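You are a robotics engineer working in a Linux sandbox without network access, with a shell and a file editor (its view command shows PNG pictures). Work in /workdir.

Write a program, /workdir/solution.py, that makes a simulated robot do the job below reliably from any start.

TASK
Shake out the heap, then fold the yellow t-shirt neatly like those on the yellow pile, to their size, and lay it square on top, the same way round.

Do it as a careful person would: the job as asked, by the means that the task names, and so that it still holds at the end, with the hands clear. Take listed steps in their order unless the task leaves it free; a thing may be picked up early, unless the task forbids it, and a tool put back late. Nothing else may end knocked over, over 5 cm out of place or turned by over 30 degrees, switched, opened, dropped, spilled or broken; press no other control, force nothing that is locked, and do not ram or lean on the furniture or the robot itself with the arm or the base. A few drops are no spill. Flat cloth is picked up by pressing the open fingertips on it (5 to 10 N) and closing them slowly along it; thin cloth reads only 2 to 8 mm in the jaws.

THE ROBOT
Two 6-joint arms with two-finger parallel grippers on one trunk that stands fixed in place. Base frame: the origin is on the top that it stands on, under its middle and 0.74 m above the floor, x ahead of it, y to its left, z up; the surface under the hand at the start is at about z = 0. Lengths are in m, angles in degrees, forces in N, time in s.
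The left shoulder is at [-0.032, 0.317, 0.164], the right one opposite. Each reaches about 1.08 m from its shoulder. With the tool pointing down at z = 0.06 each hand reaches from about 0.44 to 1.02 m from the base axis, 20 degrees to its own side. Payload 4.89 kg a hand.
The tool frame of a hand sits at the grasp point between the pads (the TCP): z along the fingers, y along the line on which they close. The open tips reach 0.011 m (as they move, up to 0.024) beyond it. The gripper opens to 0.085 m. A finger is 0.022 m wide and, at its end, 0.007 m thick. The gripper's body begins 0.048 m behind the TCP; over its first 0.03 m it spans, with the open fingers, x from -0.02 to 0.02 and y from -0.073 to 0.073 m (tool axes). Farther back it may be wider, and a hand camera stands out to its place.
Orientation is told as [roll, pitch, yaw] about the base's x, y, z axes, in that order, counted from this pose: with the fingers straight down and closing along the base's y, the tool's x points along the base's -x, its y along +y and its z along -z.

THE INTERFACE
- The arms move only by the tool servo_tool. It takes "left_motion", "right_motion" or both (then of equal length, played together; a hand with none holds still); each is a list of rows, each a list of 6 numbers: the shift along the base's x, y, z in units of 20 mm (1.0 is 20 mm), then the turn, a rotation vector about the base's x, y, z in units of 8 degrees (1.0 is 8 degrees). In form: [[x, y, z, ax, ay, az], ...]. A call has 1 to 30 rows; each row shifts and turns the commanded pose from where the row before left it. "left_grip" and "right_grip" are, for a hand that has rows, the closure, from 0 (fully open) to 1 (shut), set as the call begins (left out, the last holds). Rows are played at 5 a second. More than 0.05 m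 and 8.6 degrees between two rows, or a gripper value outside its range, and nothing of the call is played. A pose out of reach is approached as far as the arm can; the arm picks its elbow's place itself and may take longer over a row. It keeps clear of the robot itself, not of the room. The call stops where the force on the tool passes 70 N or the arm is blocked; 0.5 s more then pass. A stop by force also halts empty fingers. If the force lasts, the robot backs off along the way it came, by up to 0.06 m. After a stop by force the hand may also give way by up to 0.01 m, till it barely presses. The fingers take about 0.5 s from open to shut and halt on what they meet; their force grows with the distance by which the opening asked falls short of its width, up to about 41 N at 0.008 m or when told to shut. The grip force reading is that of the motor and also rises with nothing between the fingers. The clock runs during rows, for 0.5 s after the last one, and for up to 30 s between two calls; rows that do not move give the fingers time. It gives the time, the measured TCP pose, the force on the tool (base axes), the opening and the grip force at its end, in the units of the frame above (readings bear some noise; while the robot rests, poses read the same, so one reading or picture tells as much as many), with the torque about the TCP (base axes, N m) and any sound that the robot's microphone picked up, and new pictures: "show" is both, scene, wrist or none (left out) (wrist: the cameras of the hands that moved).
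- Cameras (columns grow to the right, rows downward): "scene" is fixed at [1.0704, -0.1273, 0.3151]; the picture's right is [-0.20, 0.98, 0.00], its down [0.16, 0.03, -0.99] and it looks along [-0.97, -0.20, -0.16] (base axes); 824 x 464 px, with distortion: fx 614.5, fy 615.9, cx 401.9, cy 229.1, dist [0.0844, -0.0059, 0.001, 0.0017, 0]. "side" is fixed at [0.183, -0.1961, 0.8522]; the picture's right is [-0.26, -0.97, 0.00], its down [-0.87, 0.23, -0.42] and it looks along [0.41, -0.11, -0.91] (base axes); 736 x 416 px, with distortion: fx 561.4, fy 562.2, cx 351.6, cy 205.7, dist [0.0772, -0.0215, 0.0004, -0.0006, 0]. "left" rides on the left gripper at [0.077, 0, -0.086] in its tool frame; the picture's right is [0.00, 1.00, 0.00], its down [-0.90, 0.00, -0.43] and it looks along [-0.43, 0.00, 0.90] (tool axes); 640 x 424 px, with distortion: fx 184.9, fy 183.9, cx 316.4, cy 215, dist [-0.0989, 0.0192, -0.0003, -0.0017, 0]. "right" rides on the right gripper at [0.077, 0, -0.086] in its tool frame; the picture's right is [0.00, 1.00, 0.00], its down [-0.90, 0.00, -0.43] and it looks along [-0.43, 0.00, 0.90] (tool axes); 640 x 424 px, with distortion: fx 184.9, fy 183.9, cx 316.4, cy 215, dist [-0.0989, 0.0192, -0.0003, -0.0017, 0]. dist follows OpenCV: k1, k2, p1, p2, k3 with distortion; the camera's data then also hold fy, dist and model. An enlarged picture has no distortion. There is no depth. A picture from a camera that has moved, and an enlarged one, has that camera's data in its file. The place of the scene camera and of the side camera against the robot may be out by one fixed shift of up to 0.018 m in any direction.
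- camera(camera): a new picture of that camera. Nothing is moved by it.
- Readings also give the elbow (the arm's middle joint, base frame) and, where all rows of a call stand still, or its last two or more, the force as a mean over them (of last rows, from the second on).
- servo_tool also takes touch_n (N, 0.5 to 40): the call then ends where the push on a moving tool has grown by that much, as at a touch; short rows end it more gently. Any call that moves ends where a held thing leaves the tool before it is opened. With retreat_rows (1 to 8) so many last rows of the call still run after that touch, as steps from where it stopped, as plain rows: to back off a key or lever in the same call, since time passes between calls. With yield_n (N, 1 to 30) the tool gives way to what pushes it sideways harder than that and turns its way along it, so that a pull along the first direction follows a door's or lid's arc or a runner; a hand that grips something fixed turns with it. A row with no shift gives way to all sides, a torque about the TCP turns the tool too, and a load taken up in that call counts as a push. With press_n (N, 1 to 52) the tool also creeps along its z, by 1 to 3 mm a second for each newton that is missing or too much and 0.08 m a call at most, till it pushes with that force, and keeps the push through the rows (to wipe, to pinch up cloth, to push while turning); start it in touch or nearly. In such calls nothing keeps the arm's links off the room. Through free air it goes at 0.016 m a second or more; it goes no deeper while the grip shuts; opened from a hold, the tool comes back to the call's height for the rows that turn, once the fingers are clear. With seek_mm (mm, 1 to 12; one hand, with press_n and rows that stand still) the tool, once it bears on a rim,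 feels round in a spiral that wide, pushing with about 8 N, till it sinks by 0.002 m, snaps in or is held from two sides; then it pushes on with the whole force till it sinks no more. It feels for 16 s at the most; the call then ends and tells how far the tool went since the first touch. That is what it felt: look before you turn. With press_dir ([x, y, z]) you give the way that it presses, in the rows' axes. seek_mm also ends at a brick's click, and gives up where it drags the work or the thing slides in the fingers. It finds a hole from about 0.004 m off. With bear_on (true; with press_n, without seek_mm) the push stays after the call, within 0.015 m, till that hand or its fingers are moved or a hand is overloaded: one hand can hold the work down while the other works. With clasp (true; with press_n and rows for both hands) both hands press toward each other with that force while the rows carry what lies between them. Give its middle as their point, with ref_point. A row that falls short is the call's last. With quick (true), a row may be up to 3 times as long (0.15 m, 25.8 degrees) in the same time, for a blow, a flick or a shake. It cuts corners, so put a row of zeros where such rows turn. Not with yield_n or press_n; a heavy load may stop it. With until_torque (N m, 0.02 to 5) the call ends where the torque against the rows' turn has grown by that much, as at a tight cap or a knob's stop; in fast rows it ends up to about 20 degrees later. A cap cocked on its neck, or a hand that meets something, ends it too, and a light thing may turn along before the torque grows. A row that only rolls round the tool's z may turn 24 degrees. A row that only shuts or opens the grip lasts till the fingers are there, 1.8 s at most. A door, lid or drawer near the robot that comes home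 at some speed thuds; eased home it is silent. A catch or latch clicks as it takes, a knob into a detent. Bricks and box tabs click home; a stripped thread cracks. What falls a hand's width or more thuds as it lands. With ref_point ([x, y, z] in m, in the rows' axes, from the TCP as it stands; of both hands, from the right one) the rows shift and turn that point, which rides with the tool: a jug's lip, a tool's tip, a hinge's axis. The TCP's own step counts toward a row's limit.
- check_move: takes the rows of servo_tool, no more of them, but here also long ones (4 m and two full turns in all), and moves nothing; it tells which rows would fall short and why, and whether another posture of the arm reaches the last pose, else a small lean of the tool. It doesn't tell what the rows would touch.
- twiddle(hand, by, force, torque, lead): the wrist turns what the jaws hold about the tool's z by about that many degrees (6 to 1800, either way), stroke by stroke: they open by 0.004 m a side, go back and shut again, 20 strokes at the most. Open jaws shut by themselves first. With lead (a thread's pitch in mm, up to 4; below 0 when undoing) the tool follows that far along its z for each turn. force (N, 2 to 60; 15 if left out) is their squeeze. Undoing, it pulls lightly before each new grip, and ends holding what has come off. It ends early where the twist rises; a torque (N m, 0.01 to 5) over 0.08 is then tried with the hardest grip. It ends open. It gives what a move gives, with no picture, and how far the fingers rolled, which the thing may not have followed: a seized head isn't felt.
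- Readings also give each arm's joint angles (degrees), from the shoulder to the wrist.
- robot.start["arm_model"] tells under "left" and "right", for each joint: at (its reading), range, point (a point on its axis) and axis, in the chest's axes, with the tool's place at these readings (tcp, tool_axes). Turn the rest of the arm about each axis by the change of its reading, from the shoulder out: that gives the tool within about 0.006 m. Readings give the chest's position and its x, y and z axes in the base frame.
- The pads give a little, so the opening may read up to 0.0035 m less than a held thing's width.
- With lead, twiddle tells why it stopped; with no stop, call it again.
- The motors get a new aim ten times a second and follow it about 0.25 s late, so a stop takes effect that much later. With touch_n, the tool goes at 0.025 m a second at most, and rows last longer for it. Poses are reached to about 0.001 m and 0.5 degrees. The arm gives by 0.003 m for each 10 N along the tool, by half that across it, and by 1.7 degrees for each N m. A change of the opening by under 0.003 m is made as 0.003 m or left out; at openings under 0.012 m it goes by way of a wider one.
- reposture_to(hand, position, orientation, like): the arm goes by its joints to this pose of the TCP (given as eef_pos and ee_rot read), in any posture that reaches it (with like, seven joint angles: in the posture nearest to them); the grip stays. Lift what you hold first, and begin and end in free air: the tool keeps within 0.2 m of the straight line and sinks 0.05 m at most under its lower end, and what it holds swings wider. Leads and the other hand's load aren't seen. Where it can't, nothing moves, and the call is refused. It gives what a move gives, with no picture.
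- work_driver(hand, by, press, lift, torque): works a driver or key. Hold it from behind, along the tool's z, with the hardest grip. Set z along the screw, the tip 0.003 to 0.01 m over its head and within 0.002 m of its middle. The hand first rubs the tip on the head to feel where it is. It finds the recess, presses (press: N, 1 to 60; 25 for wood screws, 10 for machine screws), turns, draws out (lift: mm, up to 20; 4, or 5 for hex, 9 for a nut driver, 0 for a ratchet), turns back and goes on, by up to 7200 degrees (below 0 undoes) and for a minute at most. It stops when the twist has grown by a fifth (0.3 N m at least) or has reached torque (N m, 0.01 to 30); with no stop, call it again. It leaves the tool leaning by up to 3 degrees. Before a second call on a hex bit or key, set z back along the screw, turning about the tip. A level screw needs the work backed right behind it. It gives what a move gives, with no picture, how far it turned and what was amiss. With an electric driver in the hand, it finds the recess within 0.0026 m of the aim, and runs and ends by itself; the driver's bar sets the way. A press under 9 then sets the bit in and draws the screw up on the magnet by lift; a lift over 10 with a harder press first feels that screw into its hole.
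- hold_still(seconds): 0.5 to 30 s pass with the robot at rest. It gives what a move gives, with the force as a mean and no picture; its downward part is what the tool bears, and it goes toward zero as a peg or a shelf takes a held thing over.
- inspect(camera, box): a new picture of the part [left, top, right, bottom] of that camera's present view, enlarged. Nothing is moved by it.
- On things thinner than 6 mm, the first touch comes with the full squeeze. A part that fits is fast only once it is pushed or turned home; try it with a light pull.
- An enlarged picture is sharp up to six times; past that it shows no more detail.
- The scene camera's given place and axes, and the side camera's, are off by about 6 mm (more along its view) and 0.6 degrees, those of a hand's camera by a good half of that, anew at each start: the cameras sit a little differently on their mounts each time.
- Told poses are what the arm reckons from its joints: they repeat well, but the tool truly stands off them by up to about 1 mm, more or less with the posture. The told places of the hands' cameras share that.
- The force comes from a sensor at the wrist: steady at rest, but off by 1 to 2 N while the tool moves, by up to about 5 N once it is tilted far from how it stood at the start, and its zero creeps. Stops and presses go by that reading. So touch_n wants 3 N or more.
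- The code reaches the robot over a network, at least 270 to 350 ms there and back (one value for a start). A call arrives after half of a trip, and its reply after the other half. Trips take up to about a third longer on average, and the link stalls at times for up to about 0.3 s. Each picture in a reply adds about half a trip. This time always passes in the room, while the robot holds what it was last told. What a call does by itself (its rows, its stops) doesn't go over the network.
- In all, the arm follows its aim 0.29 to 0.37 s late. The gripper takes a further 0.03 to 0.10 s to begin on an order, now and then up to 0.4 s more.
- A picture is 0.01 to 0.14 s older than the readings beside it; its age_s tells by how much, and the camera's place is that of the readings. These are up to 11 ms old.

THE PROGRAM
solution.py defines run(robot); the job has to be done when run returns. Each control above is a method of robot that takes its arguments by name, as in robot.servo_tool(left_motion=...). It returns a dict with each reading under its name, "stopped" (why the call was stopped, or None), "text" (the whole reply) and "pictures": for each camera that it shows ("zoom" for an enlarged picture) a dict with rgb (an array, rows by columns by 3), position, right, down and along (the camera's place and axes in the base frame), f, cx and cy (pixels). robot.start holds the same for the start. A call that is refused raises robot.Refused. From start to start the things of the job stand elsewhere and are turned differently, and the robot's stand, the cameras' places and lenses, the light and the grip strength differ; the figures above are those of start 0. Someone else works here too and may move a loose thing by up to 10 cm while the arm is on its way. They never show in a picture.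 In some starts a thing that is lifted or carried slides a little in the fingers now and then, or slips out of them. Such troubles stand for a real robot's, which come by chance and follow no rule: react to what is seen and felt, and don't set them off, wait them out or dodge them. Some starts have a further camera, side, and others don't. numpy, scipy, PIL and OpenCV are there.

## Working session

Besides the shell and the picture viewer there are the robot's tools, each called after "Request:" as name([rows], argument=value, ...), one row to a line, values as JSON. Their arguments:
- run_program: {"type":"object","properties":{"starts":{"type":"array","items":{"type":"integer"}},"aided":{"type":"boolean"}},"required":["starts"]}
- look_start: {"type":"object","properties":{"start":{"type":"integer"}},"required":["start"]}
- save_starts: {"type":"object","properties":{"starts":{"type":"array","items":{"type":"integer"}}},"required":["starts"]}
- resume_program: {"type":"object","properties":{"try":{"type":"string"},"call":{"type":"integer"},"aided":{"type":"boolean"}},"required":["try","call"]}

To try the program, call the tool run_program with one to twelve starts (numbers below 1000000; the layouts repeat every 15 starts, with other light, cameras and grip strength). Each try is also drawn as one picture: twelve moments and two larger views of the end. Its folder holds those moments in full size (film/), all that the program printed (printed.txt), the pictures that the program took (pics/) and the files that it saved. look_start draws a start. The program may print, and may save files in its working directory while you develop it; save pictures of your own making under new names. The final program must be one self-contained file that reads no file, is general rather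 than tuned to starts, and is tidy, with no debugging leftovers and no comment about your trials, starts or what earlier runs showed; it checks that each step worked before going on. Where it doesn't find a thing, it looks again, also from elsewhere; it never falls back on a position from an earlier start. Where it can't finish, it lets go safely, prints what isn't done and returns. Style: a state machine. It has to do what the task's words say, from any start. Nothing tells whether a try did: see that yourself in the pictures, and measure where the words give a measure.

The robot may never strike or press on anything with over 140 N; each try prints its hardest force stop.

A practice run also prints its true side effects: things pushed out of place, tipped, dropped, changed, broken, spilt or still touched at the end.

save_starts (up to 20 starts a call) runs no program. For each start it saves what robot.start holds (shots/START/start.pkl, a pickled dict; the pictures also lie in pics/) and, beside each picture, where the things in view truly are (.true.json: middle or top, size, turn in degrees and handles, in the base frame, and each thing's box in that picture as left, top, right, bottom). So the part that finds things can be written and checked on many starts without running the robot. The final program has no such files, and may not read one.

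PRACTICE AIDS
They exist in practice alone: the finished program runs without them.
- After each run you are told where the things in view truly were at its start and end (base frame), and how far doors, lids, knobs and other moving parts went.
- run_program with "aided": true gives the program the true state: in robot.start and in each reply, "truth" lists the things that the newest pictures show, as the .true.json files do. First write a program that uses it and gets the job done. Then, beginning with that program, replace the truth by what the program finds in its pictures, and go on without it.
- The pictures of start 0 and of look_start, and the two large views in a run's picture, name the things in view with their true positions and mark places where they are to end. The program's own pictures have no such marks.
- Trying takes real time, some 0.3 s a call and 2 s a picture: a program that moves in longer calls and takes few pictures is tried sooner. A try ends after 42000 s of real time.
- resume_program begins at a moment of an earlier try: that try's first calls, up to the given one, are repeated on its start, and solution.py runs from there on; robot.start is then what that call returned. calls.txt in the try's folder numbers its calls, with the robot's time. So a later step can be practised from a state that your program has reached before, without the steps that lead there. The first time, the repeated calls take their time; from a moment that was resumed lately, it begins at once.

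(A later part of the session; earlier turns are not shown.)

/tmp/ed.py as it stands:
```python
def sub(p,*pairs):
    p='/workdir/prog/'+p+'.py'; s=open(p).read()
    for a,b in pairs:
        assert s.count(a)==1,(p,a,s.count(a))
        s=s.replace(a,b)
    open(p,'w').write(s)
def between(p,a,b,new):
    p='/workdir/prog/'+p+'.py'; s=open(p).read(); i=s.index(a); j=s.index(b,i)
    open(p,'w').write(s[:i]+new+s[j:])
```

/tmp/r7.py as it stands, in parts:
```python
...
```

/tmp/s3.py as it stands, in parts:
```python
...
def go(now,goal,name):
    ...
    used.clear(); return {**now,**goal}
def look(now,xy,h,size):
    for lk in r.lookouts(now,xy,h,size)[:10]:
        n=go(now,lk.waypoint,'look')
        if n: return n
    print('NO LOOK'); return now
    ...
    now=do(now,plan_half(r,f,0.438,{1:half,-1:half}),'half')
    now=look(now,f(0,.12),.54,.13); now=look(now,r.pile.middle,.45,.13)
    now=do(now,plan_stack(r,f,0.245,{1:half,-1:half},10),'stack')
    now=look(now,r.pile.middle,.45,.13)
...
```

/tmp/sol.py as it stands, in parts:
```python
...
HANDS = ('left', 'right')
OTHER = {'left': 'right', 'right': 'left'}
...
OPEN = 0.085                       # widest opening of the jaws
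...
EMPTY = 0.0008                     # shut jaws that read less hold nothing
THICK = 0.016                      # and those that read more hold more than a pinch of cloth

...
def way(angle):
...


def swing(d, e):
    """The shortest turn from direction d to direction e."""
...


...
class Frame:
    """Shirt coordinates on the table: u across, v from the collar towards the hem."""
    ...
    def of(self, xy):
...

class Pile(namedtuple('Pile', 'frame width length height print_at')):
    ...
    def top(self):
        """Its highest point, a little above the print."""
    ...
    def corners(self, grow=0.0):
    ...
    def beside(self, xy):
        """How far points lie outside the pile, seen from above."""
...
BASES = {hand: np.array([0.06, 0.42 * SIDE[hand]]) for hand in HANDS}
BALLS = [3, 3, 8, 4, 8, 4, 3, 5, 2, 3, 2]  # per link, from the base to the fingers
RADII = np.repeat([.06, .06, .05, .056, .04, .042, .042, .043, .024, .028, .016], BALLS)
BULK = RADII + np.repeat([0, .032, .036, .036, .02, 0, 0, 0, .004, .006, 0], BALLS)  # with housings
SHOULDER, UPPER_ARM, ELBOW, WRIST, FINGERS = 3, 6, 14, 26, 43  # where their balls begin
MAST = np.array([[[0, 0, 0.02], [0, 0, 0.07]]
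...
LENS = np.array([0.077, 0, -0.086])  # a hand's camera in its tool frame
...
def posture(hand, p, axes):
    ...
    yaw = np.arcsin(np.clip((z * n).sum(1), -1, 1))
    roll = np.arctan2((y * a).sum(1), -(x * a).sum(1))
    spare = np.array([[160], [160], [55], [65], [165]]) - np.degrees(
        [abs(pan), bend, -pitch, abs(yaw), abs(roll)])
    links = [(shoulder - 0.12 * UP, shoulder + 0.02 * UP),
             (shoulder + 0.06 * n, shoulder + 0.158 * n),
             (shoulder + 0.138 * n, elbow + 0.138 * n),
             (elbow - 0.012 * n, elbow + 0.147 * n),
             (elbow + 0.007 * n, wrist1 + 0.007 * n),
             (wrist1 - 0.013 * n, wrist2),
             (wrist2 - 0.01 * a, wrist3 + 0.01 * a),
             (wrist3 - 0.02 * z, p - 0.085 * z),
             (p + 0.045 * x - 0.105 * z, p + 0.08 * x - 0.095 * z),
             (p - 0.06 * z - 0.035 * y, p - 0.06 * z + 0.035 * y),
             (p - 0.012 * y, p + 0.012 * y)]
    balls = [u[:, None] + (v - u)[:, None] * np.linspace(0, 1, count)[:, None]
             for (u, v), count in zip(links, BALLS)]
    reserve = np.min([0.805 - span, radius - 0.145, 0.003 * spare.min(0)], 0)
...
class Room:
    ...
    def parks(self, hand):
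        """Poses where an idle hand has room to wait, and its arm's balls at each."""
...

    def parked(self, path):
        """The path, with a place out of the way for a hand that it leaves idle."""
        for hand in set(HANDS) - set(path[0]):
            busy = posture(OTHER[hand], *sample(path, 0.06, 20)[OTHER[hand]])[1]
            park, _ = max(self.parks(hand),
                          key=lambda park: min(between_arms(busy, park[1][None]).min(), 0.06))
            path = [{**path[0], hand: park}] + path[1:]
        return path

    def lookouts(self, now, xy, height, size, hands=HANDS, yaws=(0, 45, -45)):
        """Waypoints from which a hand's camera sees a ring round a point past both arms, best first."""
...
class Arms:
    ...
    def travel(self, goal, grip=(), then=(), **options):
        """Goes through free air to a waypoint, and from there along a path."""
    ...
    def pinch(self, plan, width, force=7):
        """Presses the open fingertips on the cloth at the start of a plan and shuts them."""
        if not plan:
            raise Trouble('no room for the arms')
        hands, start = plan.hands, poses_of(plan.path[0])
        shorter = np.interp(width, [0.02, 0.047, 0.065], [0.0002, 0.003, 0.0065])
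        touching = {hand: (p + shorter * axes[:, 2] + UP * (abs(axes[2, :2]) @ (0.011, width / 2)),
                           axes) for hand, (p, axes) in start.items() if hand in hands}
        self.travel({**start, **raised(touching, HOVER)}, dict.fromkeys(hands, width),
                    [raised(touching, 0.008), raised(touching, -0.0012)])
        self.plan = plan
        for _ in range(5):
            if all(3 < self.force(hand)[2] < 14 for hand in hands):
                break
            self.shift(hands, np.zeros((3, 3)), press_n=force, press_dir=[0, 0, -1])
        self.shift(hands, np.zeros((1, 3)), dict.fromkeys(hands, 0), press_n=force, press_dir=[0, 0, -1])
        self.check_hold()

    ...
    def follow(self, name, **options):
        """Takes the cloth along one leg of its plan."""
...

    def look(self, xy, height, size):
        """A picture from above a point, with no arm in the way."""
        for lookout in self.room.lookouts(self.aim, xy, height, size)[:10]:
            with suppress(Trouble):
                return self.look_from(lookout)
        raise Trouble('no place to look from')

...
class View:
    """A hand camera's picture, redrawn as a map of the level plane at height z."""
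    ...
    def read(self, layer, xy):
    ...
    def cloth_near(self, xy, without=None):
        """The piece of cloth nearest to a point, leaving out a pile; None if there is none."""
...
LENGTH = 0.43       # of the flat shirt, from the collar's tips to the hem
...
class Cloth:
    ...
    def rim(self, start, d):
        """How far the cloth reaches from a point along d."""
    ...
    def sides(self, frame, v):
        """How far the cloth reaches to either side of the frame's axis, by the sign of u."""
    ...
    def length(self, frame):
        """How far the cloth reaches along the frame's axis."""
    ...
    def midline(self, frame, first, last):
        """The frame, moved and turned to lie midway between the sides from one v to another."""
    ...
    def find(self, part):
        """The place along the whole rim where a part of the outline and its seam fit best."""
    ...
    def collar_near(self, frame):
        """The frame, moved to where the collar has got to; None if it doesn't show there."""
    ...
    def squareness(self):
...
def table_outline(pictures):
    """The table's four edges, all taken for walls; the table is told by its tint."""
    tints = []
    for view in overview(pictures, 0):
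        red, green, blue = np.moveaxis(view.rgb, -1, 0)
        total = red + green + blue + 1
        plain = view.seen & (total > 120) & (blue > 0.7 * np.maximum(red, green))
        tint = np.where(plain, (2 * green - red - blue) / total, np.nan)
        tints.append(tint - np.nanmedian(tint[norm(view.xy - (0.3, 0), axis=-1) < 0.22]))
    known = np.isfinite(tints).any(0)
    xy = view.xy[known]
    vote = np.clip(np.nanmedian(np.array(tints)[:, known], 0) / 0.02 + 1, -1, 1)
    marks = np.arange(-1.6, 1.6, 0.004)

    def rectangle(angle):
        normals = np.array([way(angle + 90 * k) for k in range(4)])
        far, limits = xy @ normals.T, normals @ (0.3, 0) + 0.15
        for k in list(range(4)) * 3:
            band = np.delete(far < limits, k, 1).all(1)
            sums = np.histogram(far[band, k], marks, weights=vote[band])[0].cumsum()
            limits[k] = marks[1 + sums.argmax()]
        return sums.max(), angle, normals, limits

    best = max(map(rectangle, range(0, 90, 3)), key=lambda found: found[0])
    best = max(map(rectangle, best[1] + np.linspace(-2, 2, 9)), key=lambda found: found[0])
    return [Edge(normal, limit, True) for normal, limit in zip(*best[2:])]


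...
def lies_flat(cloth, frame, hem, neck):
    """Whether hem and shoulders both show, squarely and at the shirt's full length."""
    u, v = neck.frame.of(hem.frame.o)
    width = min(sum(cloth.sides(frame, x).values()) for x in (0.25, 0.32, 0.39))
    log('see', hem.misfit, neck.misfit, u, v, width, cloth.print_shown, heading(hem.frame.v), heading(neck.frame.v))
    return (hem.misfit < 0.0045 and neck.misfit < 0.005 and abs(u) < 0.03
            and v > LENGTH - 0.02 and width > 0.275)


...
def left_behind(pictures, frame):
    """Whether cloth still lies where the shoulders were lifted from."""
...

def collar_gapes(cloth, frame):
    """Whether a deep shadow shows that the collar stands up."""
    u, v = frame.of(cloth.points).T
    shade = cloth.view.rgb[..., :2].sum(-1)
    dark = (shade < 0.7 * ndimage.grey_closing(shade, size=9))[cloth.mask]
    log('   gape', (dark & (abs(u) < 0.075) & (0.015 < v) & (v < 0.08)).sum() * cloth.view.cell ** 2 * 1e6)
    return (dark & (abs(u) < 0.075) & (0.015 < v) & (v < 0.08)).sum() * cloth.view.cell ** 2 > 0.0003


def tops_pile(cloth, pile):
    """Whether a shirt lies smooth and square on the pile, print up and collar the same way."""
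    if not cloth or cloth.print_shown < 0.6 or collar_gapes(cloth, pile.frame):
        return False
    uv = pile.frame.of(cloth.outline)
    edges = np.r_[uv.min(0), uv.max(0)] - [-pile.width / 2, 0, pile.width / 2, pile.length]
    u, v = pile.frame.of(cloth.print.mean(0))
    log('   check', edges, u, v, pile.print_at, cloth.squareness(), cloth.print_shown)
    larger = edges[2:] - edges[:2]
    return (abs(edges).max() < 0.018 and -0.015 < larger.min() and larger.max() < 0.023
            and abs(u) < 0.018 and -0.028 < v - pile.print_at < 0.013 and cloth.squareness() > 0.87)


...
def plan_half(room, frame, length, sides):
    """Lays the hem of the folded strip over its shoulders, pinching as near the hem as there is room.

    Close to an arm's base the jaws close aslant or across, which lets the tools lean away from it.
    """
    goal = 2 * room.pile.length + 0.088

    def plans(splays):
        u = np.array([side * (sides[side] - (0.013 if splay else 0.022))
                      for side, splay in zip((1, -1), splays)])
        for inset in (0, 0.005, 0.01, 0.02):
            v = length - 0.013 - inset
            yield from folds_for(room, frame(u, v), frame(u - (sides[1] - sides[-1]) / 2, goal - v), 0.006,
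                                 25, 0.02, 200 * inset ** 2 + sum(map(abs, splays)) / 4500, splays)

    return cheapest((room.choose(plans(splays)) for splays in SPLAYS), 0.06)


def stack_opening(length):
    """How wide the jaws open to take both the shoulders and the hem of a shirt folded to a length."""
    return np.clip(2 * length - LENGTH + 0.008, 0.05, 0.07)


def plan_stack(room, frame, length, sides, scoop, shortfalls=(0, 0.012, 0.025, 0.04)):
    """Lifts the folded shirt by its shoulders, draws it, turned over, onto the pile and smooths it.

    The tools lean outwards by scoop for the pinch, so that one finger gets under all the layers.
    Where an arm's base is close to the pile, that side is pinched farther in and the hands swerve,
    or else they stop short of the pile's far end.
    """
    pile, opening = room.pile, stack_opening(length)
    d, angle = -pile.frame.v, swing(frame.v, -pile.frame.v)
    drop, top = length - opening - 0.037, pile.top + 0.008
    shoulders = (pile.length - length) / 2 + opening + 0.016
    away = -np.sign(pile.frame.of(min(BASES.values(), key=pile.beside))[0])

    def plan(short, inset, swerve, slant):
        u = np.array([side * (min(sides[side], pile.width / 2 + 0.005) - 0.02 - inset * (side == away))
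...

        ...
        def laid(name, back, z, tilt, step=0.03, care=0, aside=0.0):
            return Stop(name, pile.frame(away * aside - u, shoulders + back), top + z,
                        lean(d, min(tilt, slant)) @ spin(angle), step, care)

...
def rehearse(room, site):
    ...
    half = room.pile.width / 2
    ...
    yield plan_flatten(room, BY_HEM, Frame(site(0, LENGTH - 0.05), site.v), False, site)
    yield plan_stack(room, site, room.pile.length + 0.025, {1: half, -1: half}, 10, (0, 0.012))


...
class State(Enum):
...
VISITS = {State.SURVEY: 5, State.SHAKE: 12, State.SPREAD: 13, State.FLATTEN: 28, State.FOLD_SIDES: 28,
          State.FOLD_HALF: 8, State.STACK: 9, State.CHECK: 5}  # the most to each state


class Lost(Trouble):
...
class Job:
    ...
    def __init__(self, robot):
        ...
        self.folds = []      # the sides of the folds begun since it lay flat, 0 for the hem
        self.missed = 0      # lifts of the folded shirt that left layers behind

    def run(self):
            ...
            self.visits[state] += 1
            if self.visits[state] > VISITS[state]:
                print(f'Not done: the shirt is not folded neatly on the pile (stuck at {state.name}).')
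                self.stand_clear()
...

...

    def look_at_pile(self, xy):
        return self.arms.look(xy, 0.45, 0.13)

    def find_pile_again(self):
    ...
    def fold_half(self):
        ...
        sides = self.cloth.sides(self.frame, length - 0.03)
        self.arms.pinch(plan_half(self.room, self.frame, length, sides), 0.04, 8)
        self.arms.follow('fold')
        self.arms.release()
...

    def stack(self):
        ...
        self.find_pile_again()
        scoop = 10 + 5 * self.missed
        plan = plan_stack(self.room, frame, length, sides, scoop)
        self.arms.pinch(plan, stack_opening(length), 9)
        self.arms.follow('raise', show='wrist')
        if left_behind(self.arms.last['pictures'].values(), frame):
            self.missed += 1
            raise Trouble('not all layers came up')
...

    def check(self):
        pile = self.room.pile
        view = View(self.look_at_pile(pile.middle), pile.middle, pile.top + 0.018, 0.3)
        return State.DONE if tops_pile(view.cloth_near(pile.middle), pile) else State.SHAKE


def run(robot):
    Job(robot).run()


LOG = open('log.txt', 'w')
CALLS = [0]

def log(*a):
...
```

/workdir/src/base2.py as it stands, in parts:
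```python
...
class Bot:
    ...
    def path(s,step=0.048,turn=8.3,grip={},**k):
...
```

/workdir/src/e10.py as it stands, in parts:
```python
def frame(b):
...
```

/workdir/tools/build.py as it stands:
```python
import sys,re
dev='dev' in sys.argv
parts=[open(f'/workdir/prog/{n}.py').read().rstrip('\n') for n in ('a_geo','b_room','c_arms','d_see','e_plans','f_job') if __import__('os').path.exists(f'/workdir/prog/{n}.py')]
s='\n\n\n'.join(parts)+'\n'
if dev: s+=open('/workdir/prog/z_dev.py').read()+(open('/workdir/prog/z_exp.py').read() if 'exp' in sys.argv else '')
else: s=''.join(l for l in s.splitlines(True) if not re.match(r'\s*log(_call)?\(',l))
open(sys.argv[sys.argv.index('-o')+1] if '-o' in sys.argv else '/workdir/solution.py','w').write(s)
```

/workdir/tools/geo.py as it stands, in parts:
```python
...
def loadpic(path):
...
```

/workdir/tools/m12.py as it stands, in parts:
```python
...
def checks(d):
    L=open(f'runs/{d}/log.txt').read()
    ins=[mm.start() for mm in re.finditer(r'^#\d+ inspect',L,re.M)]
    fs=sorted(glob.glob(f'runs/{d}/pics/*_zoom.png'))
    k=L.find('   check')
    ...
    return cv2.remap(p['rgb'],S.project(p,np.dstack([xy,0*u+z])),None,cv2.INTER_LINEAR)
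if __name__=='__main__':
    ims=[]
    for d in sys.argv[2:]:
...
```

View /workdir/view/pk.png

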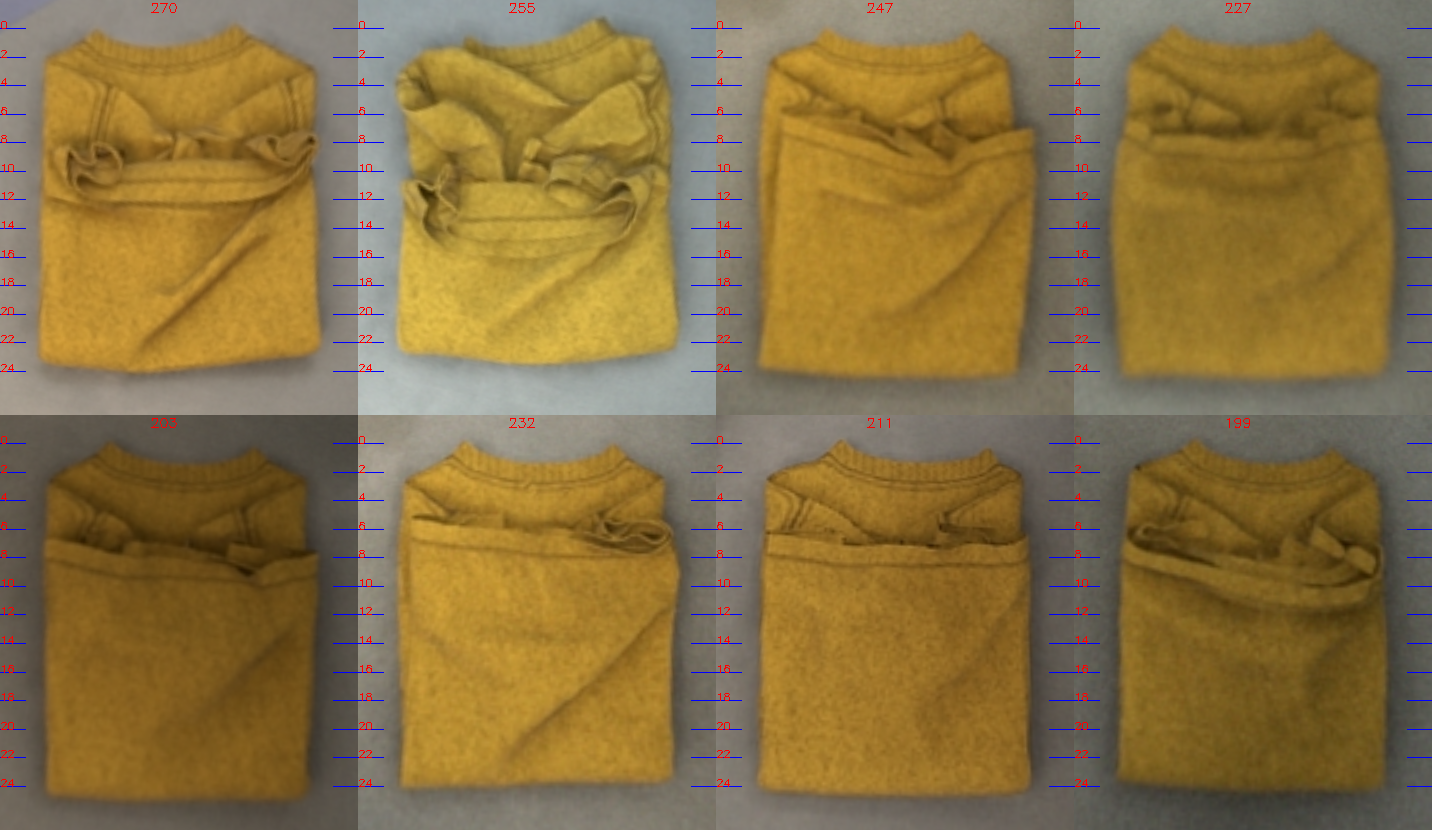

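```bash
cd /workdir; for r in 028_start247 028_start232 028_start211 027_start199; do echo == $r; grep -v TRUTH runs/$r/log.txt | sed -n '/== FOLD_SIDES/,/== STACK/p' | grep -v 'inspect\|==' | cut -c1-200 | tail -9; done; cat > /tmp/u6.py <<'E'
import sys; A=sys.argv[1:]; sys.argv=['x']
exec(open('tools/m12.py').read().split("\nif __name__")[0])
S.log=lambda *a:None
for d in A:
    d=d.split('/')[-1]; L=open(f'runs/{d}/log.txt').read()
    ins=[mm.start() for mm in re.finditer(r'^#\d+ inspect',L,re.M)]; fs=sorted(glob.glob(f'runs/{d}/pics/*_zoom.png'))
    k=L.find('== FOLD_HALF')
    if k<0: continue
    p=loadpic(fs[sum(i<k for i in ins)-1])
    m=re.search(r'^chosen (\[.*?\]) (.*)',L,re.M); site=S.Frame(eval(m[1]),S.way(float(m[2])))
    c=S.View(p,site(0,0.22),0.004).cloth_near(site(0,0.22)); f=c.collar_near(site) or site; l=c.length(f); g=c.midline(f,0.06,l-0.03)
    print(d[9:],'collar u %.3f'%g.of(f.o)[0],'turn %.1f'%S.swing(f.v,g.v),' mid',*['%5.1f'%(500*(s[1]-s[-1])) for s in (c.sides(g,v) for v in (0.05,0.08,0.12,0.18,0.24,0.3,0.36,l-0.03))],' w',*['%3.0f'%(1000*(s[1]+s[-1])) for s in (c.sides(g,v) for v in (0.05,0.08,0.12,0.18,0.24,0.3,0.36,l-0.03))],' hem',*['%.3f'%c.rim(g(u,0),g.v) for u in (0.07,0,-0.07)])
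E
python /tmp/u6.py runs/027_* runs/028_*
```

```text
== 028_start247
#62 t=188.8  l=[0.539,0.064,0.085] [35,0,-2] w=0.0324 F=[0,-1,1] r=[0.235,0.055,0.084] [35,0,-2] w=0.0315 F=[-1,1,0]
#63 t=191.7  l=[0.419,0.3,0.279] [0,0,0] w=0.0324 F=[0,-1,0] r=[0.347,0.089,0.454] [0,0,0] w=0.0851 F=[0,0,0]
   collar 0.0017 [-0.0022, 0.0007] -1.1851
   sides 0.4383 [(0.097, 0.08), (0.099, 0.081), (0.098, 0.079), (0.099, 0.082), (0.1, 0.082), (0.102, 0.078)]
#65 t=196.4  l=[0.554,0.112,0.027] [0,0,-93] w=0.0405 F=[0,-1,3] r=[0.547,-0.026,0.027] [0,0,87] w=0.04 F=[0,1,3]
#66 t=197.9  l=[0.554,0.112,0.026] [0,0,-93] w=0.0407 F=[-1,0,7] r=[0.547,-0.026,0.026] [0,0,87] w=0.04 F=[0,0,7]
#67 t=199.4  l=[0.554,0.112,0.028] [0,0,-93] w=0.0044 F=[-2,0,10] r=[0.548,-0.026,0.028] [0,0,87] w=0.0032 F=[-1,1,8]
#68 t=204.3  l=[0.216,0.131,0.041] [25,0,-93] w=0.0044 F=[0,-1,0] r=[0.21,-0.008,0.041] [-25,0,87] w=0.0028 F=[1,0,0]
#69 t=206.3  l=[0.202,0.131,0.098] [26,0,-93] w=0.0324 F=[0,0,-1] r=[0.196,-0.007,0.098] [-25,0,87] w=0.032 F=[1,0,-1]
== 028_start232
#61 t=184.3  l=[0.53,0.08,0.085] [35,0,-4] w=0.0315 F=[0,3,1] r=[0.229,0.058,0.085] [35,0,-4] w=0.0325 F=[-3,0,0]
#62 t=188.5  l=[0.419,0.3,0.279] [0,0,0] w=0.0315 F=[0,0,0] r=[0.341,0.1,0.454] [0,0,0] w=0.0851 F=[0,0,0]
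   collar 0.0021 [0.0105, 0.004] 0.8627
   sides 0.4297 [(0.092, 0.087), (0.094, 0.091), (0.093, 0.093), (0.09, 0.096), (0.09, 0.098), (0.085, 0.092)]
#64 t=193.6  l=[0.543,0.122,0.027] [0,0,-93] w=0.0409 F=[1,1,2] r=[0.537,-0.013,0.027] [0,0,87] w=0.0403 F=[0,0,2]
#65 t=195.1  l=[0.544,0.122,0.026] [0,0,-93] w=0.0413 F=[0,1,8] r=[0.537,-0.012,0.026] [0,0,87] w=0.0403 F=[0,0,7]
#66 t=196.5  l=[0.544,0.122,0.028] [0,0,-93] w=0.0053 F=[1,-1,8] r=[0.538,-0.012,0.028] [0,0,87] w=0.0035 F=[0,1,9]
#67 t=201.6  l=[0.219,0.14,0.044] [10,0,-93] w=0.0053 F=[1,1,1] r=[0.206,0.006,0.042] [-25,0,87] w=0.0035 F=[0,1,1]
#68 t=203.6  l=[0.212,0.141,0.102] [10,0,-93] w=0.0325 F=[0,0,0] r=[0.191,0.006,0.098] [-25,0,87] w=0.0315 F=[0,1,0]
== 028_start211
#59 t=166.2  l=[0.332,-0.013,0.085] [35,0,2] w=0.0318 F=[-2,0,1] r=[0.643,0.021,0.084] [35,0,1] w=0.0318 F=[-1,1,-2]
#60 t=169.2  l=[0.419,0.302,0.28] [0,0,0] w=0.0318 F=[0,-1,0] r=[0.446,0.038,0.452] [0,0,0] w=0.0847 F=[0,0,-1]
   collar 0.0022 [0.0016, 0.0015] -3.5117
   sides 0.442 [(0.108, 0.075), (0.109, 0.076), (0.107, 0.074), (0.109, 0.076), (0.109, 0.076), (0.11, 0.071)]
#62 t=174.0  l=[0.653,0.066,0.027] [0,0,-89] w=0.0403 F=[0,-1,4] r=[0.654,-0.068,0.027] [0,0,91] w=0.0403 F=[0,0,3]
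#63 t=175.5  l=[0.653,0.066,0.027] [0,0,-89] w=0.0403 F=[-1,0,7] r=[0.655,-0.068,0.026] [0,0,91] w=0.0407 F=[-1,-1,8]
#64 t=177.1  l=[0.652,0.066,0.028] [0,0,-89] w=0.0041 F=[-1,-1,8] r=[0.655,-0.068,0.028] [0,0,91] w=0.0033 F=[-1,0,10]
#65 t=182.0  l=[0.31,0.062,0.042] [25,0,-89] w=0.0037 F=[-1,-1,2] r=[0.312,-0.073,0.041] [-25,0,91] w=0.0033 F=[1,2,2]
#66 t=184.0  l=[0.295,0.062,0.097] [25,0,-89] w=0.0314 F=[-1,-1,0] r=[0.297,-0.074,0.098] [-25,0,91] w=0.0318 F=[1,2,1]
== 027_start199
#71 t=188.2  l=[0.626,0.186,0.083] [36,-12,-8] w=0.032 F=[2,2,-1] r=[0.319,0.148,0.085] [35,0,0] w=0.032 F=[0,-1,-1]
#72 t=191.2  l=[0.45,0.184,0.454] [0,0,0] w=0.085 F=[0,0,0] r=[0.419,-0.101,0.28] [0,0,0] w=0.032 F=[0,0,0]
   collar 0.0021 [-0.0017, 0.001] -3.1532
   sides 0.4377 [(0.097, 0.08), (0.099, 0.084), (0.1, 0.083), (0.1, 0.087), (0.103, 0.088), (0.108, 0.079)]
#74 t=195.9  l=[0.654,0.224,0.028] [1,0,-91] w=0.0406 F=[1,0,2] r=[0.653,0.081,0.027] [0,0,89] w=0.0402 F=[0,0,2]
#75 t=197.4  l=[0.654,0.224,0.026] [0,0,-91] w=0.0406 F=[0,1,7] r=[0.653,0.081,0.026] [0,0,89] w=0.0406 F=[0,-1,8]
#76 t=198.9  l=[0.654,0.224,0.028] [0,0,-91] w=0.0039 F=[0,-1,8] r=[0.654,0.081,0.028] [0,0,89] w=0.0039 F=[-2,1,10]
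#77 t=203.9  l=[0.32,0.229,0.043] [10,0,-91] w=0.0039 F=[1,0,2] r=[0.314,0.086,0.041] [-25,0,90] w=0.0035 F=[1,1,0]
#78 t=205.8  l=[0.314,0.229,0.102] [10,0,-91] w=0.032 F=[0,0,-1] r=[0.299,0.086,0.097] [-25,0,90] w=0.0316 F=[0,0,-1]
196 collar u -0.014 turn 1.6  mid  -2.5  -2.5  -2.0   1.5   4.0   4.0  -1.5  -4.0  w 171 179 188 197 206 212 207 202  hem 0.437 0.447 0.454
197 collar u -0.006 turn 1.6  mid   0.5   0.5  -1.0   0.0  -1.0  -1.0   0.0   1.0  w 183 185 184 182 184 184 182 178  hem 0.441 0.442 0.446
199 collar u -0.005 turn -0.3  mid   1.5   0.5   0.5  -0.5  -2.5  -2.0   0.5   3.5  w 177 179 183 185 187 190 189 187  hem 0.435 0.432 0.440
200 collar u -0.008 turn 0.6  mid  -1.0   0.0   1.0   0.0   0.0   1.5   0.0   0.0  w 170 174 176 176 180 183 182 182  hem 0.442 0.437 0.441
202 collar u -0.013 turn 0.3  mid   1.5   0.5  -1.0  -0.5  -0.5  -0.5   1.0   0.0  w 171 175 174 177 179 185 190 188  hem 0.436 0.441 0.448
204 collar u -0.002 turn 1.1  mid  -0.5   0.5   1.0   1.0  -1.0  -0.5  -0.5   0.5  w 169 173 174 174 176 177 177 173  hem 0.440 0.440 0.444
205 collar u -0.017 turn 4.1  mid  -0.5  -1.0   0.5   0.5   0.0   0.0  -1.0   1.0  w 187 186 185 183 186 186 182 178  hem 0.434 0.434 0.443
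212 collar u -0.007 turn 2.0  mid  -1.5   0.5   0.5   1.5   1.0  -1.0  -1.0   1.0  w 177 177 175 177 178 182 180 182  hem 0.439 0.437 0.440
217 collar u -0.009 turn -0.6  mid   1.5   1.0   0.5   0.5  -0.5  -0.5   0.5   1.5  w 167 170 169 173 179 179 181 181  hem 0.434 0.434 0.440
198 collar u 0.003 turn 0.9  mid   0.5   0.5   0.0   0.0  -1.0  -1.5  -0.5   2.0  w 189 189 190 188 188 185 181 178  hem 0.434 0.431 0.439
203 collar u -0.002 turn -1.9  mid   2.0   1.5   0.5  -0.5  -2.5  -0.5  -0.5   1.5  w 180 183 181 181 185 187 183 181  hem 0.438 0.440 0.443
208 collar u -0.012 turn -1.3  mid   0.0   0.0   1.0  -0.5  -0.5   0.0   0.5   0.5  w 178 182 180 181 185 190 187 187  hem 0.437 0.438 0.443
211 collar u -0.015 turn -0.5  mid   0.5   0.5   0.0   0.5  -1.5  -0.5   0.5   1.5  w 183 183 184 183 185 187 183 179  hem 0.441 0.442 0.447
226 collar u -0.006 turn 0.2  mid  -0.5  -0.5  -1.0   1.0   0.0  -0.5   0.5  -0.5  w 175 177 178 178 182 183 181 181  hem 0.437 0.439 0.443
227 collar u 0.004 turn -0.3  mid  -1.0   0.0  -0.5   0.5  -0.5   1.0   1.5  -2.0  w 176 174 175 175 181 186 191 184  hem 0.440 0.437 0.440
232 collar u -0.003 turn 0.2  mid   0.5   1.0   0.0  -1.5  -1.5  -0.5   0.5   1.5  w 179 184 186 185 187 187 183 177  hem 0.432 0.429 0.433
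247 collar u -0.007 turn -0.3  mid   1.0   0.5   1.5   0.5  -0.5  -1.0  -0.5   2.0  w 176 179 177 177 179 180 179 180  hem 0.438 0.435 0.441
255 collar u 0.007 turn -2.8  mid   7.0  -1.0  -2.5  -1.5   0.5   2.0  -0.5   0.5  w 200 188 179 187 191 188 181 177  hem 0.412 0.411 0.410
270 collar u 0.012 turn -2.4  mid   0.5  -0.5   0.5   0.5  -0.5  -2.0   0.0   2.5  w 195 195 195 193 197 196 192 187  hem 0.443 0.435 0.431
```

```bash
cd /workdir; cat > /tmp/e30.py <<'E'
exec(open('/tmp/ed.py').read())
sub('b_room',
("BALLS = [3, 3, 8, 4, 8, 4, 3, 5, 2, 3, 2]  # per link, from the base to the fingers\nRADII = np.repeat([.06, .06, .05, .056, .04, .042, .042, .043, .024, .028, .016], BALLS)\nBULK = RADII + np.repeat([0, .032, .036, .036, .02, 0, 0, 0, .004, .006, 0], BALLS)  # with housings\nSHOULDER, UPPER_ARM, ELBOW, WRIST, FINGERS = 3, 6, 14, 26, 43",
 "BALLS = [3, 3, 8, 4, 1, 8, 4, 3, 5, 2, 3, 2]  # per link, from the base to the fingers\nRADII = np.repeat([.06, .06, .05, .056, .03, .04, .042, .042, .043, .024, .028, .016], BALLS)\nBULK = RADII + np.repeat([0, .032, .036, .036, .06, .02, 0, 0, 0, .004, .006, 0], BALLS)  # housings\nSHOULDER, UPPER_ARM, ELBOW, WRIST, FINGERS = 3, 6, 14, 27, 44"),
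("             (elbow + 0.007 * n, wrist1 + 0.007 * n),\n","             (elbow + 0.172 * n, elbow + 0.172 * n),\n             (elbow + 0.007 * n, wrist1 + 0.007 * n),\n"),
("    def parked(self, path):\n",'''    def crowding(self):
        """The hands whose base stands so near the pile that the arm could touch a shirt on it."""
        return [hand for hand in HANDS if self.pile.beside(BASES[hand]) < 0.115]

    def park_off_pile(self, hand):
        """The pose to wait in that turns an arm's shoulder farthest from the pile."""
        return max(self.parks(hand), key=lambda park: self.pile.beside(park[1][UPPER_ARM, :2]))[0]

    def parked(self, path):
'''))
sub('c_arms',
("[0.02, 0.047, 0.065], [0.0002, 0.003, 0.0065])","[0.02, 0.047, 0.065, OPEN], [0.0002, 0.003, 0.0065, 0.012])"),
("    def look(self, xy, height, size):","    def look(self, xy, height, size, hands=HANDS):"),
("self.room.lookouts(self.aim, xy, height, size)[:10]","self.room.lookouts(self.aim, xy, height, size, hands)[:10]"))
sub('d_see',
("/ 0.02 + 1, -1, 1)","/ 0.017 + 1, -1, 1)"),
("""    return (hem.misfit < 0.0045 and neck.misfit < 0.005 and abs(u) < 0.03
            and v > LENGTH - 0.02 and width > 0.275)""","""    return (max(hem.misfit, neck.misfit) < 0.004 and abs(u) < 0.03
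            and v > LENGTH - 0.008 and width > 0.285)"""))
between('d_see','def collar_gapes','    larger = edges','''def sticks_out(cloth, pile):
    """Whether cloth reaches well past the pile, be it down on the table or up on top."""
    eye, half = cloth.view.picture['position'], np.array([pile.width, pile.length]) / 2
    places = [eye[:2] + (cloth.outline - eye[:2]) * (eye[2] - z) / (eye[2] - cloth.view.z)
              for z in (0, pile.top + 0.04)]
    past = np.min([abs(pile.frame.of(xy) - [0, half[1]]) - half for xy in places], 0)
    log('   sticks out', pile.frame.of(eye[:2]), past.max(0))
    return past.max() > 0.022


def is_creased(cloth, pile):
    """Whether deep shadows show that the collar stands up, or that the fold ends short on the pile."""
    view, print_at = cloth.view, pile.frame.of(cloth.print.mean(0))[1]
    shade = view.rgb[..., :2].sum(-1)
    u, v = pile.frame.of(view.xy[cloth.mask & (shade < 0.72 * ndimage.grey_closing(shade, size=9))]).T
    collar, fold = (np.sum((abs(u) < 0.07) & (first < v) & (v < last)) * view.cell ** 2
                    for first, last in ((0.015, 0.08), (print_at + 0.055, pile.length - 0.018)))
    log('   creased', collar * 1e6, fold * 1e6)
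    return collar > 0.00033 or fold > 0.00015


def tops_pile(cloth, pile):
    """Whether a shirt lies smooth and square on the pile, print up and collar the same way."""
    if not cloth or cloth.print_shown < 0.6 or is_creased(cloth, pile):
        return False
    uv = pile.frame.of(cloth.outline)
    edges = np.r_[uv.min(0), uv.max(0)] - [-pile.width / 2, 0, pile.width / 2, pile.length]
    u, v = pile.frame.of(cloth.print.mean(0))
    log('   check', edges, u, v, pile.print_at, cloth.squareness(), cloth.print_shown)
''')
sub('e_plans',
('''    Close to an arm's base the jaws close aslant or across, which lets the tools lean away from it.
    """
    goal = 2 * room.pile.length + 0.088

    def plans(splays):
''','''    Close to an arm's base the jaws close aslant or across, which lets the tools lean away from it.
    The hem then comes down doubled back, and so is taken a little farther.
    """
    def plans(splays):
        goal = 2 * room.pile.length + (0.078 if any(splays) else 0.088)
'''),
('''def stack_opening(length):
    """How wide the jaws open to take both the shoulders and the hem of a shirt folded to a length."""
    return np.clip(2 * length - LENGTH + 0.008, 0.05, 0.07)


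def plan_stack(room, frame, length, sides, scoop, shortfalls''','''def is_splayed(plan, d):
    """Whether a hand pinches aslant of a direction."""
    return any(abs(plan.path[0][hand][1][:2, 1] @ d) < 0.9 for hand in plan.hands)


def stack_opening(length, more=0.0):
    """How wide the jaws open to take both the shoulders and the hem of a shirt folded to a length."""
    return min(np.clip(2 * length - LENGTH + 0.008, 0.05, 0.07) + more, 0.076)


def plan_stack(room, frame, length, sides, opening, scoop, shortfalls'''),
('''    pile, opening = room.pile, stack_opening(length)
''','''    pile, off = room.pile, 0.005 * len(room.crowding())
'''),
("pile.frame(away * aside - u,","pile.frame(away * max(aside, off) - u,"),
("    yield plan_stack(room, site, room.pile.length + 0.025, {1: half, -1: half}, 10, (0, 0.012))",
 "    yield plan_stack(room, site, room.pile.length + 0.025, {1: half, -1: half}, 0.064, 10, (0, 0.012))"))
sub('f_job',
("State.CHECK: 5}  # the most to each state\n","State.CHECK: 5}  # the most to each state\nPATIENCE = 1200  # s, after which the shirt is not shaken out anew\n"),
("        self.missed = 0 ","        self.splayed = False  # whether the hem was pinched aslant for its fold\n        self.missed = 0 "),
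("            if self.visits[state] > VISITS[state]:\n","            late = state is State.SHAKE and self.arms.last['clock'] > PATIENCE\n            if late or self.visits[state] > VISITS[state]:\n"),
("""    def look_at_pile(self, xy):
        return self.arms.look(xy, 0.45, 0.13)
""","""    def look_at_pile(self, xy, hands=HANDS):
        return self.arms.look(xy, 0.45, 0.13, hands)

    def see_stack(self, xy, hands=HANDS):
        \"\"\"The pile with the shirt on it, seen from above a point.\"\"\"
        pile = self.room.pile
        return View(self.look_at_pile(xy, hands), pile.middle, pile.top + 0.018, 0.3).cloth_near(pile.middle)
"""),
("""        self.arms.pinch(plan_half(self.room, self.frame, length, sides), 0.04, 8)
""","""        plan = plan_half(self.room, self.frame, length, sides)
        self.arms.pinch(plan, 0.04, 8)
        self.splayed, self.missed = is_splayed(plan, self.frame.v), 0
"""),
("""        scoop = 10 + 5 * self.missed
        plan = plan_stack(self.room, frame, length, sides, scoop)
        self.arms.pinch(plan, stack_opening(length), 9)
        self.arms.follow('raise', show='wrist')
        if left_behind(self.arms.last['pictures'].values(), frame):
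""","""        opening = stack_opening(length, 0.02 * self.splayed + 0.006 * self.missed)
        plan = plan_stack(self.room, frame, length, sides, opening, 10 + 5 * self.missed)
        self.arms.pinch(plan, opening, 9)
        self.arms.follow('raise', show='wrist')
        if (min(map(self.arms.width, HANDS)) < ALL_LAYERS
                or left_behind(self.arms.last['pictures'].values(), frame)):
"""))
between('f_job','    def check(self):','\n\ndef run(robot)','''    def check(self):
        pile, crowding = self.room.pile, self.room.crowding()
        for corner in pile.corners()[::2]:
            with suppress(Trouble):
                cloth = self.see_stack(corner)
                if cloth and sticks_out(cloth, pile):
                    return State.SHAKE
        if crowding:
            self.arms.travel({hand: self.room.park_off_pile(hand) for hand in crowding})
        cloth = self.see_stack(pile.middle, [hand for hand in HANDS if hand not in crowding])
        return State.DONE if tops_pile(cloth, pile) else State.SHAKE
''')
sub('a_geo',("THICK = 0.016 ","ALL_LAYERS = 0.0056                # the least that they read on shoulders and hem together\nTHICK = 0.016 "))
E
python /tmp/e30.py && python tools/build.py dev -o /tmp/sol.py && sed -n 20,34p prog/a_geo.py; cat /tmp/k4.py | head -30
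```

```text
SIDE = {'left': 1.0, 'right': -1.0}
AHEAD = np.array([1.0, 0.0])
UP = np.array([0.0, 0.0, 1.0])
DOWN = np.diag([-1.0, 1.0, -1.0])  # tool axes with the fingers straight down
OPEN = 0.085                       # widest opening of the jaws
TIP = 0.024                        # from the TCP to the shut fingertips
EMPTY = 0.0008                     # shut jaws that read less hold nothing
ALL_LAYERS = 0.0056                # the least that they read on shoulders and hem together
THICK = 0.016                      # and those that read more hold more than a pinch of cloth


class Trouble(Exception):
    """A step did not go as planned."""


import sys,inspect
exec(open('/tmp/k1.py').read().split("if __name__")[0])
src=open('/tmp/sol.py').read(); a=src.index('def posture'); b=src.index('def gap')
exec(src[a:b].replace('def posture','def posture2').replace("return reserve,","return np.r_[[0.805-span],spare,[1000*(radius-0.145)]],"))
def why(r,h,p,a):
    sp,balls=posture2(h,p[None],a[None]); moving,radii=balls[:,UPPER_ARM:],RADII[UPPER_ARM:]
    A,B=balls[0,:ELBOW],balls[0,WRIST:]; G=norm(A[:,None]-B,axis=2)-RADII[:ELBOW,None]-RADII[WRIST:]; i,j=np.unravel_index(G.argmin(),G.shape)
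    return f"joints {np.round(sp[1:,0]).astype(int)} self {G.min()-0.05:.3f}({i},{j+WRIST}) mast {gap(moving, radii, MAST, MAST_RADII)[0] - 0.022:.3f}"
if __name__=='__main__':
  for n in map(int,sys.argv[1:]):
    r=room_of(n); pile=r.pile; d=-pile.frame.v
    for v,z in ((0.243,0.197),(0.188,0.152),(0.148,0.124),(0.107,0.096)):
        for tilt,s in ((0,0),(15,0),(0,30),(15,30),(0,45),(-15,-30)):
            pts=pile.frame(np.array([0.068,-0.068]),v); left=pile.frame.u
            w={h:pose(p,z,lean(d,tilt)@lean(left,s)@jaws(g*d)) for h,p,g in zip(HANDS,pts,(1,-1))}
            bl=[posture(h,w[h][0][None],w[h][1][None])[1] for h in HANDS]
            print(n,v,tilt,s,'R',why(r,'right',*w['right']),'| L',why(r,'left',*w['left'])[-10:],f'between {between_arms(*bl)[0]:.3f}')
```

```bash
cd /workdir; python - <<'E'
s=open('/tmp/s3.py').read()
s=s.replace("plan_stack(r,f,0.245,{1:half,-1:half},10)","plan_stack(r,f,0.245,{1:half,-1:half},0.068,10)")
s=s.replace("def look(now,xy,h,size):\n    for lk in r.lookouts(now,xy,h,size)[:10]:\n        n=go(now,lk.waypoint,'look')\n        if n: return n",
"def look(now,xy,h,size,hands=HANDS,tell=False):\n    for lk in r.lookouts(now,xy,h,size,hands)[:10]:\n        n=go(now,lk.waypoint,'look')\n        if n and tell: p,a=lk.waypoint[lk.hand]; print('   look',lk.hand,lk.clear,r.pile.frame.of((p+a@LENS)[:2]).round(3),'other',lk.waypoint[OTHER[lk.hand]][0].round(2))\n        if n: return n")
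s=s.replace("    now=look(now,r.pile.middle,.45,.13)\n    p=r.pile;","""    for c in r.pile.corners()[::2]: now=look(now,c,.45,.13,tell=True)
    cr=r.crowding()
    if cr: now=go(now,{h:r.park_off_pile(h) for h in cr},'park') or now
    now=look(now,r.pile.middle,.45,.13,[h for h in HANDS if h not in cr],True)
    p=r.pile;""")
open('/tmp/s3.py','w').write(s)
E
(for d in 028_start227 028_start247 028_start211; do echo "#### $d"; python /tmp/s3.py $d 2; done > /tmp/o1.txt 2>&1 & for d in 028_start270 028_start198 026_start186; do echo "#### $d"; python /tmp/s3.py $d 2; done > /tmp/o2.txt 2>&1; wait); cat /tmp/o1.txt /tmp/o2.txt
```

```text
#### 028_start227
--- round 0
spread 0.002 0.0115 ('right', 'left')
hem 0.0 0.0372 ('right', 'left')
shoulders up 0.001 0.0158 ('right', 'left')
shoulders down 0.001 0.0158 ('right', 'left')
side 1 0.0 0.0416 ('left', 'right')
side -1 0.0 0.0338 ('left', 'right')
half 0.004 0.0203 ('right', 'left')
stack 0.056 0.0064 ('right', 'left')
   look right True [-0.085 -0.052] other [ 0.5  -0.1   0.28]
   look right True [0.083 0.284] other [ 0.5  -0.1   0.28]
   look left True [0.102 0.128] other [ 0.2  -0.8   0.28]
repick 0.02 0.0108 ('left',)
--- round 1
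spread 0.003 0.0157 ('right', 'left')
hem 0.0 0.0372 ('right', 'left')
shoulders up 0.002 0.0158 ('right', 'left')
shoulders down 0.002 0.0158 ('right', 'left')
side 1 0.0 0.0347 ('left', 'right')
side -1 0.0 0.029 ('left', 'right')
half 0.004 0.0126 ('right', 'left')
stack 0.056 0.0064 ('right', 'left')
   look right True [-0.085 -0.052] other [ 0.5  -0.1   0.28]
   look right True [0.083 0.284] other [ 0.5  -0.1   0.28]
   look left True [0.102 0.128] other [ 0.2  -0.8   0.28]
repick 0.02 0.0108 ('left',)
#### 028_start247
--- round 0
spread 0.003 0.0096 ('right', 'left')
hem 0.0 0.0281 ('right', 'left')
shoulders up 0.002 0.0105 ('right', 'left')
shoulders down 0.002 0.0105 ('right', 'left')
side 1 0.0 0.027 ('right', 'left')
side -1 0.0 0.0181 ('right', 'left')
half 0.005 0.0055 ('right', 'left')
stack 0.069 0.0013 ('right', 'left')
   look right False [0.009 0.029] other [0.42 0.1  0.28]
   look right True [-0.012  0.203] other [0.42 0.1  0.28]
   look right True [-0.014  0.175] other [0.42 0.1  0.28]
repick 0.007 0.0109 ('left',)
--- round 1
spread 0.005 0.0168 ('right', 'left')
hem 0.0 0.0281 ('right', 'left')
shoulders up 0.002 0.0105 ('right', 'left')
shoulders down 0.002 0.0105 ('right', 'left')
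side 1 0.0 0.0213 ('right', 'left')
side -1 0.0 0.0145 ('right', 'left')
half 0.011 0.0042 ('right', 'left')
stack 0.069 0.0013 ('right', 'left')
   look right False [0.009 0.029] other [0.42 0.1  0.28]
   look right True [-0.012  0.203] other [0.42 0.1  0.28]
   look right True [-0.014  0.175] other [0.42 0.1  0.28]
repick 0.007 0.0109 ('left',)
#### 028_start211
--- round 0
spread 0.002 0.0166 ('right', 'left')
hem 0.0 0.0338 ('right', 'left')
shoulders up 0.002 0.0201 ('right', 'left')
shoulders down 0.002 0.0201 ('right', 'left')
side 1 0.0 0.034 ('left', 'right')
side -1 0.0 0.0349 ('left', 'right')
half 0.004 0.0123 ('right', 'left')
stack 0.026 0.002 ('right', 'left')
   look right True [0.006 0.04 ] other [ 0.5  -0.1   0.28]
   look right True [0.069 0.283] other [ 0.5  -0.1   0.28]
   look right True [0.058 0.263] other [ 0.5  -0.1   0.28]
repick 0.014 0.0119 ('right',)
--- round 1
spread 0.004 0.0167 ('right', 'left')
hem 0.0 0.0338 ('right', 'left')
shoulders up 0.002 0.0201 ('right', 'left')
shoulders down 0.002 0.0201 ('right', 'left')
side 1 0.0 0.0209 ('left', 'right')
side -1 0.0 0.0237 ('left', 'right')
half 0.01 0.0069 ('right', 'left')
stack 0.026 0.002 ('right', 'left')
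   look right True [0.006 0.04 ] other [ 0.5  -0.1   0.28]
   look right True [0.069 0.283] other [ 0.5  -0.1   0.28]
   look right True [0.058 0.263] other [ 0.5  -0.1   0.28]
repick 0.014 0.0119 ('right',)
#### 028_start270
--- round 0
spread 0.006 0.0112 ('left', 'right')
hem 0.007 0.0106 ('left', 'right')
   hem 0.009 ['detour 1 0.0s']
   look 0.008 ['detour 1 0.0s']
shoulders up 0.016 0.0123 ('left', 'right')
   shoulders up 0.004 ['detour 1 0.0s']
shoulders down 0.006 0.013 ('left', 'right')
side 1 0.002 0.0169 ('right', 'left')
side -1 0.047 0.0205 ('right', 'left')
half 0.112 0.0124 ('left', 'right')
   half 0.005 ['detour 1 0.0s']
stack 0.026 0.0117 ('left', 'right')
   look left True [-0.135 -0.051] other [ 0.42 -0.1   0.28]
   look left True [0.046 0.17 ] other [ 0.42 -0.1   0.28]
   look left True [-0.045  0.06 ] other [ 0.42 -0.1   0.28]
repick 0.008 0.0079 ('right',)
   repick 0.009 ['detour 4 0.1s']
--- round 1
spread 0.005 0.0059 ('left', 'right')
hem 0.009 0.008 ('left', 'right')
   hem 0.009 ['detour 1 0.0s']
shoulders up 0.016 0.014 ('left', 'right')
shoulders down 0.006 0.014 ('left', 'right')
side 1 0.002 0.0116 ('right', 'left')
side -1 0.022 0.005 ('right', 'left')
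half 0.082 0.0097 ('left', 'right')
   half 0.004 ['detour 1 0.0s']
stack 0.026 0.0117 ('left', 'right')
   look left True [-0.135 -0.051] other [ 0.42 -0.1   0.28]
   look left True [0.046 0.17 ] other [ 0.42 -0.1   0.28]
   look left True [-0.045  0.06 ] other [ 0.42 -0.1   0.28]
repick 0.008 0.0079 ('right',)
   repick 0.009 ['detour 4 0.1s']
#### 028_start198
--- round 0
spread 0.002 0.0155 ('right', 'left')
hem 0.0 0.0439 ('right', 'left')
shoulders up 0.002 0.0105 ('right', 'left')
shoulders down 0.002 0.0105 ('right', 'left')
side 1 0.0 0.021 ('left', 'right')
side -1 0.0 0.0166 ('left', 'right')
half 0.004 0.0187 ('right', 'left')
stack 0.029 0.0026 ('right', 'left')
   look right True [-0.088  0.067] other [ 0.5  -0.1   0.28]
   look right True [0.092 0.283] other [ 0.5  -0.1   0.28]
   look right True [0.002 0.175] other [ 0.5  -0.1   0.28]
repick 0.008 0.0077 ('left',)
--- round 1
   look -0.009 []
      at
        0
        of
        22
        l [ 0.44 -0.06  0.09] joints [122  42 213  63 125 374] self 0.198(10,31) mast 0.193 wall 0.276(38) cl 0.119
        r [ 0.42 -0.1   0.28] joints [135  57 155  65 140 337] self 0.231(12,31) mast 0.183 wall 0.261(33) cl 0.078
        [-0.009]
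spread 0.003 0.0168 ('right', 'left')
hem 0.0 0.0439 ('right', 'left')
shoulders up 0.002 0.0105 ('right', 'left')
shoulders down 0.002 0.0105 ('right', 'left')
side 1 0.0 0.02 ('left', 'right')
side -1 0.0 0.0163 ('right', 'left')
half 0.004 0.0117 ('right', 'left')
stack 0.029 0.0026 ('right', 'left')
   look right True [-0.088  0.067] other [ 0.5  -0.1   0.28]
   look right True [0.092 0.283] other [ 0.5  -0.1   0.28]
   look right True [0.002 0.175] other [ 0.5  -0.1   0.28]
repick 0.008 0.0077 ('left',)
#### 026_start186
--- round 0
spread 0.004 0.0091 ('right', 'left')
hem 0.001 0.0318 ('right', 'left')
shoulders up 0.001 0.0155 ('right', 'left')
shoulders down 0.002 0.0155 ('right', 'left')
side 1 0.001 0.0286 ('left', 'right')
side -1 0.001 0.0256 ('left', 'right')
half 0.004 0.0231 ('right', 'left')
stack 0.051 0.0063 ('right', 'left')
   look right True [-0.073  0.065] other [0.42 0.1  0.28]
   look right True [0.106 0.28 ] other [0.42 0.1  0.28]
   look right True [0.016 0.173] other [0.42 0.1  0.28]
repick 0.009 0.0073 ('left',)
--- round 1
spread 0.004 0.01 ('right', 'left')
hem 0.001 0.0318 ('right', 'left')
shoulders up 0.001 0.0155 ('right', 'left')
shoulders down 0.001 0.0155 ('right', 'left')
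side 1 0.001 0.0191 ('left', 'right')
side -1 0.001 0.0236 ('left', 'right')
half 0.004 0.0166 ('right', 'left')
stack 0.051 0.0063 ('right', 'left')
   look right True [-0.073  0.065] other [0.42 0.1  0.28]
   look right True [0.106 0.28 ] other [0.42 0.1  0.28]
   look right True [0.016 0.173] other [0.42 0.1  0.28]
repick 0.009 0.0073 ('left',)
```

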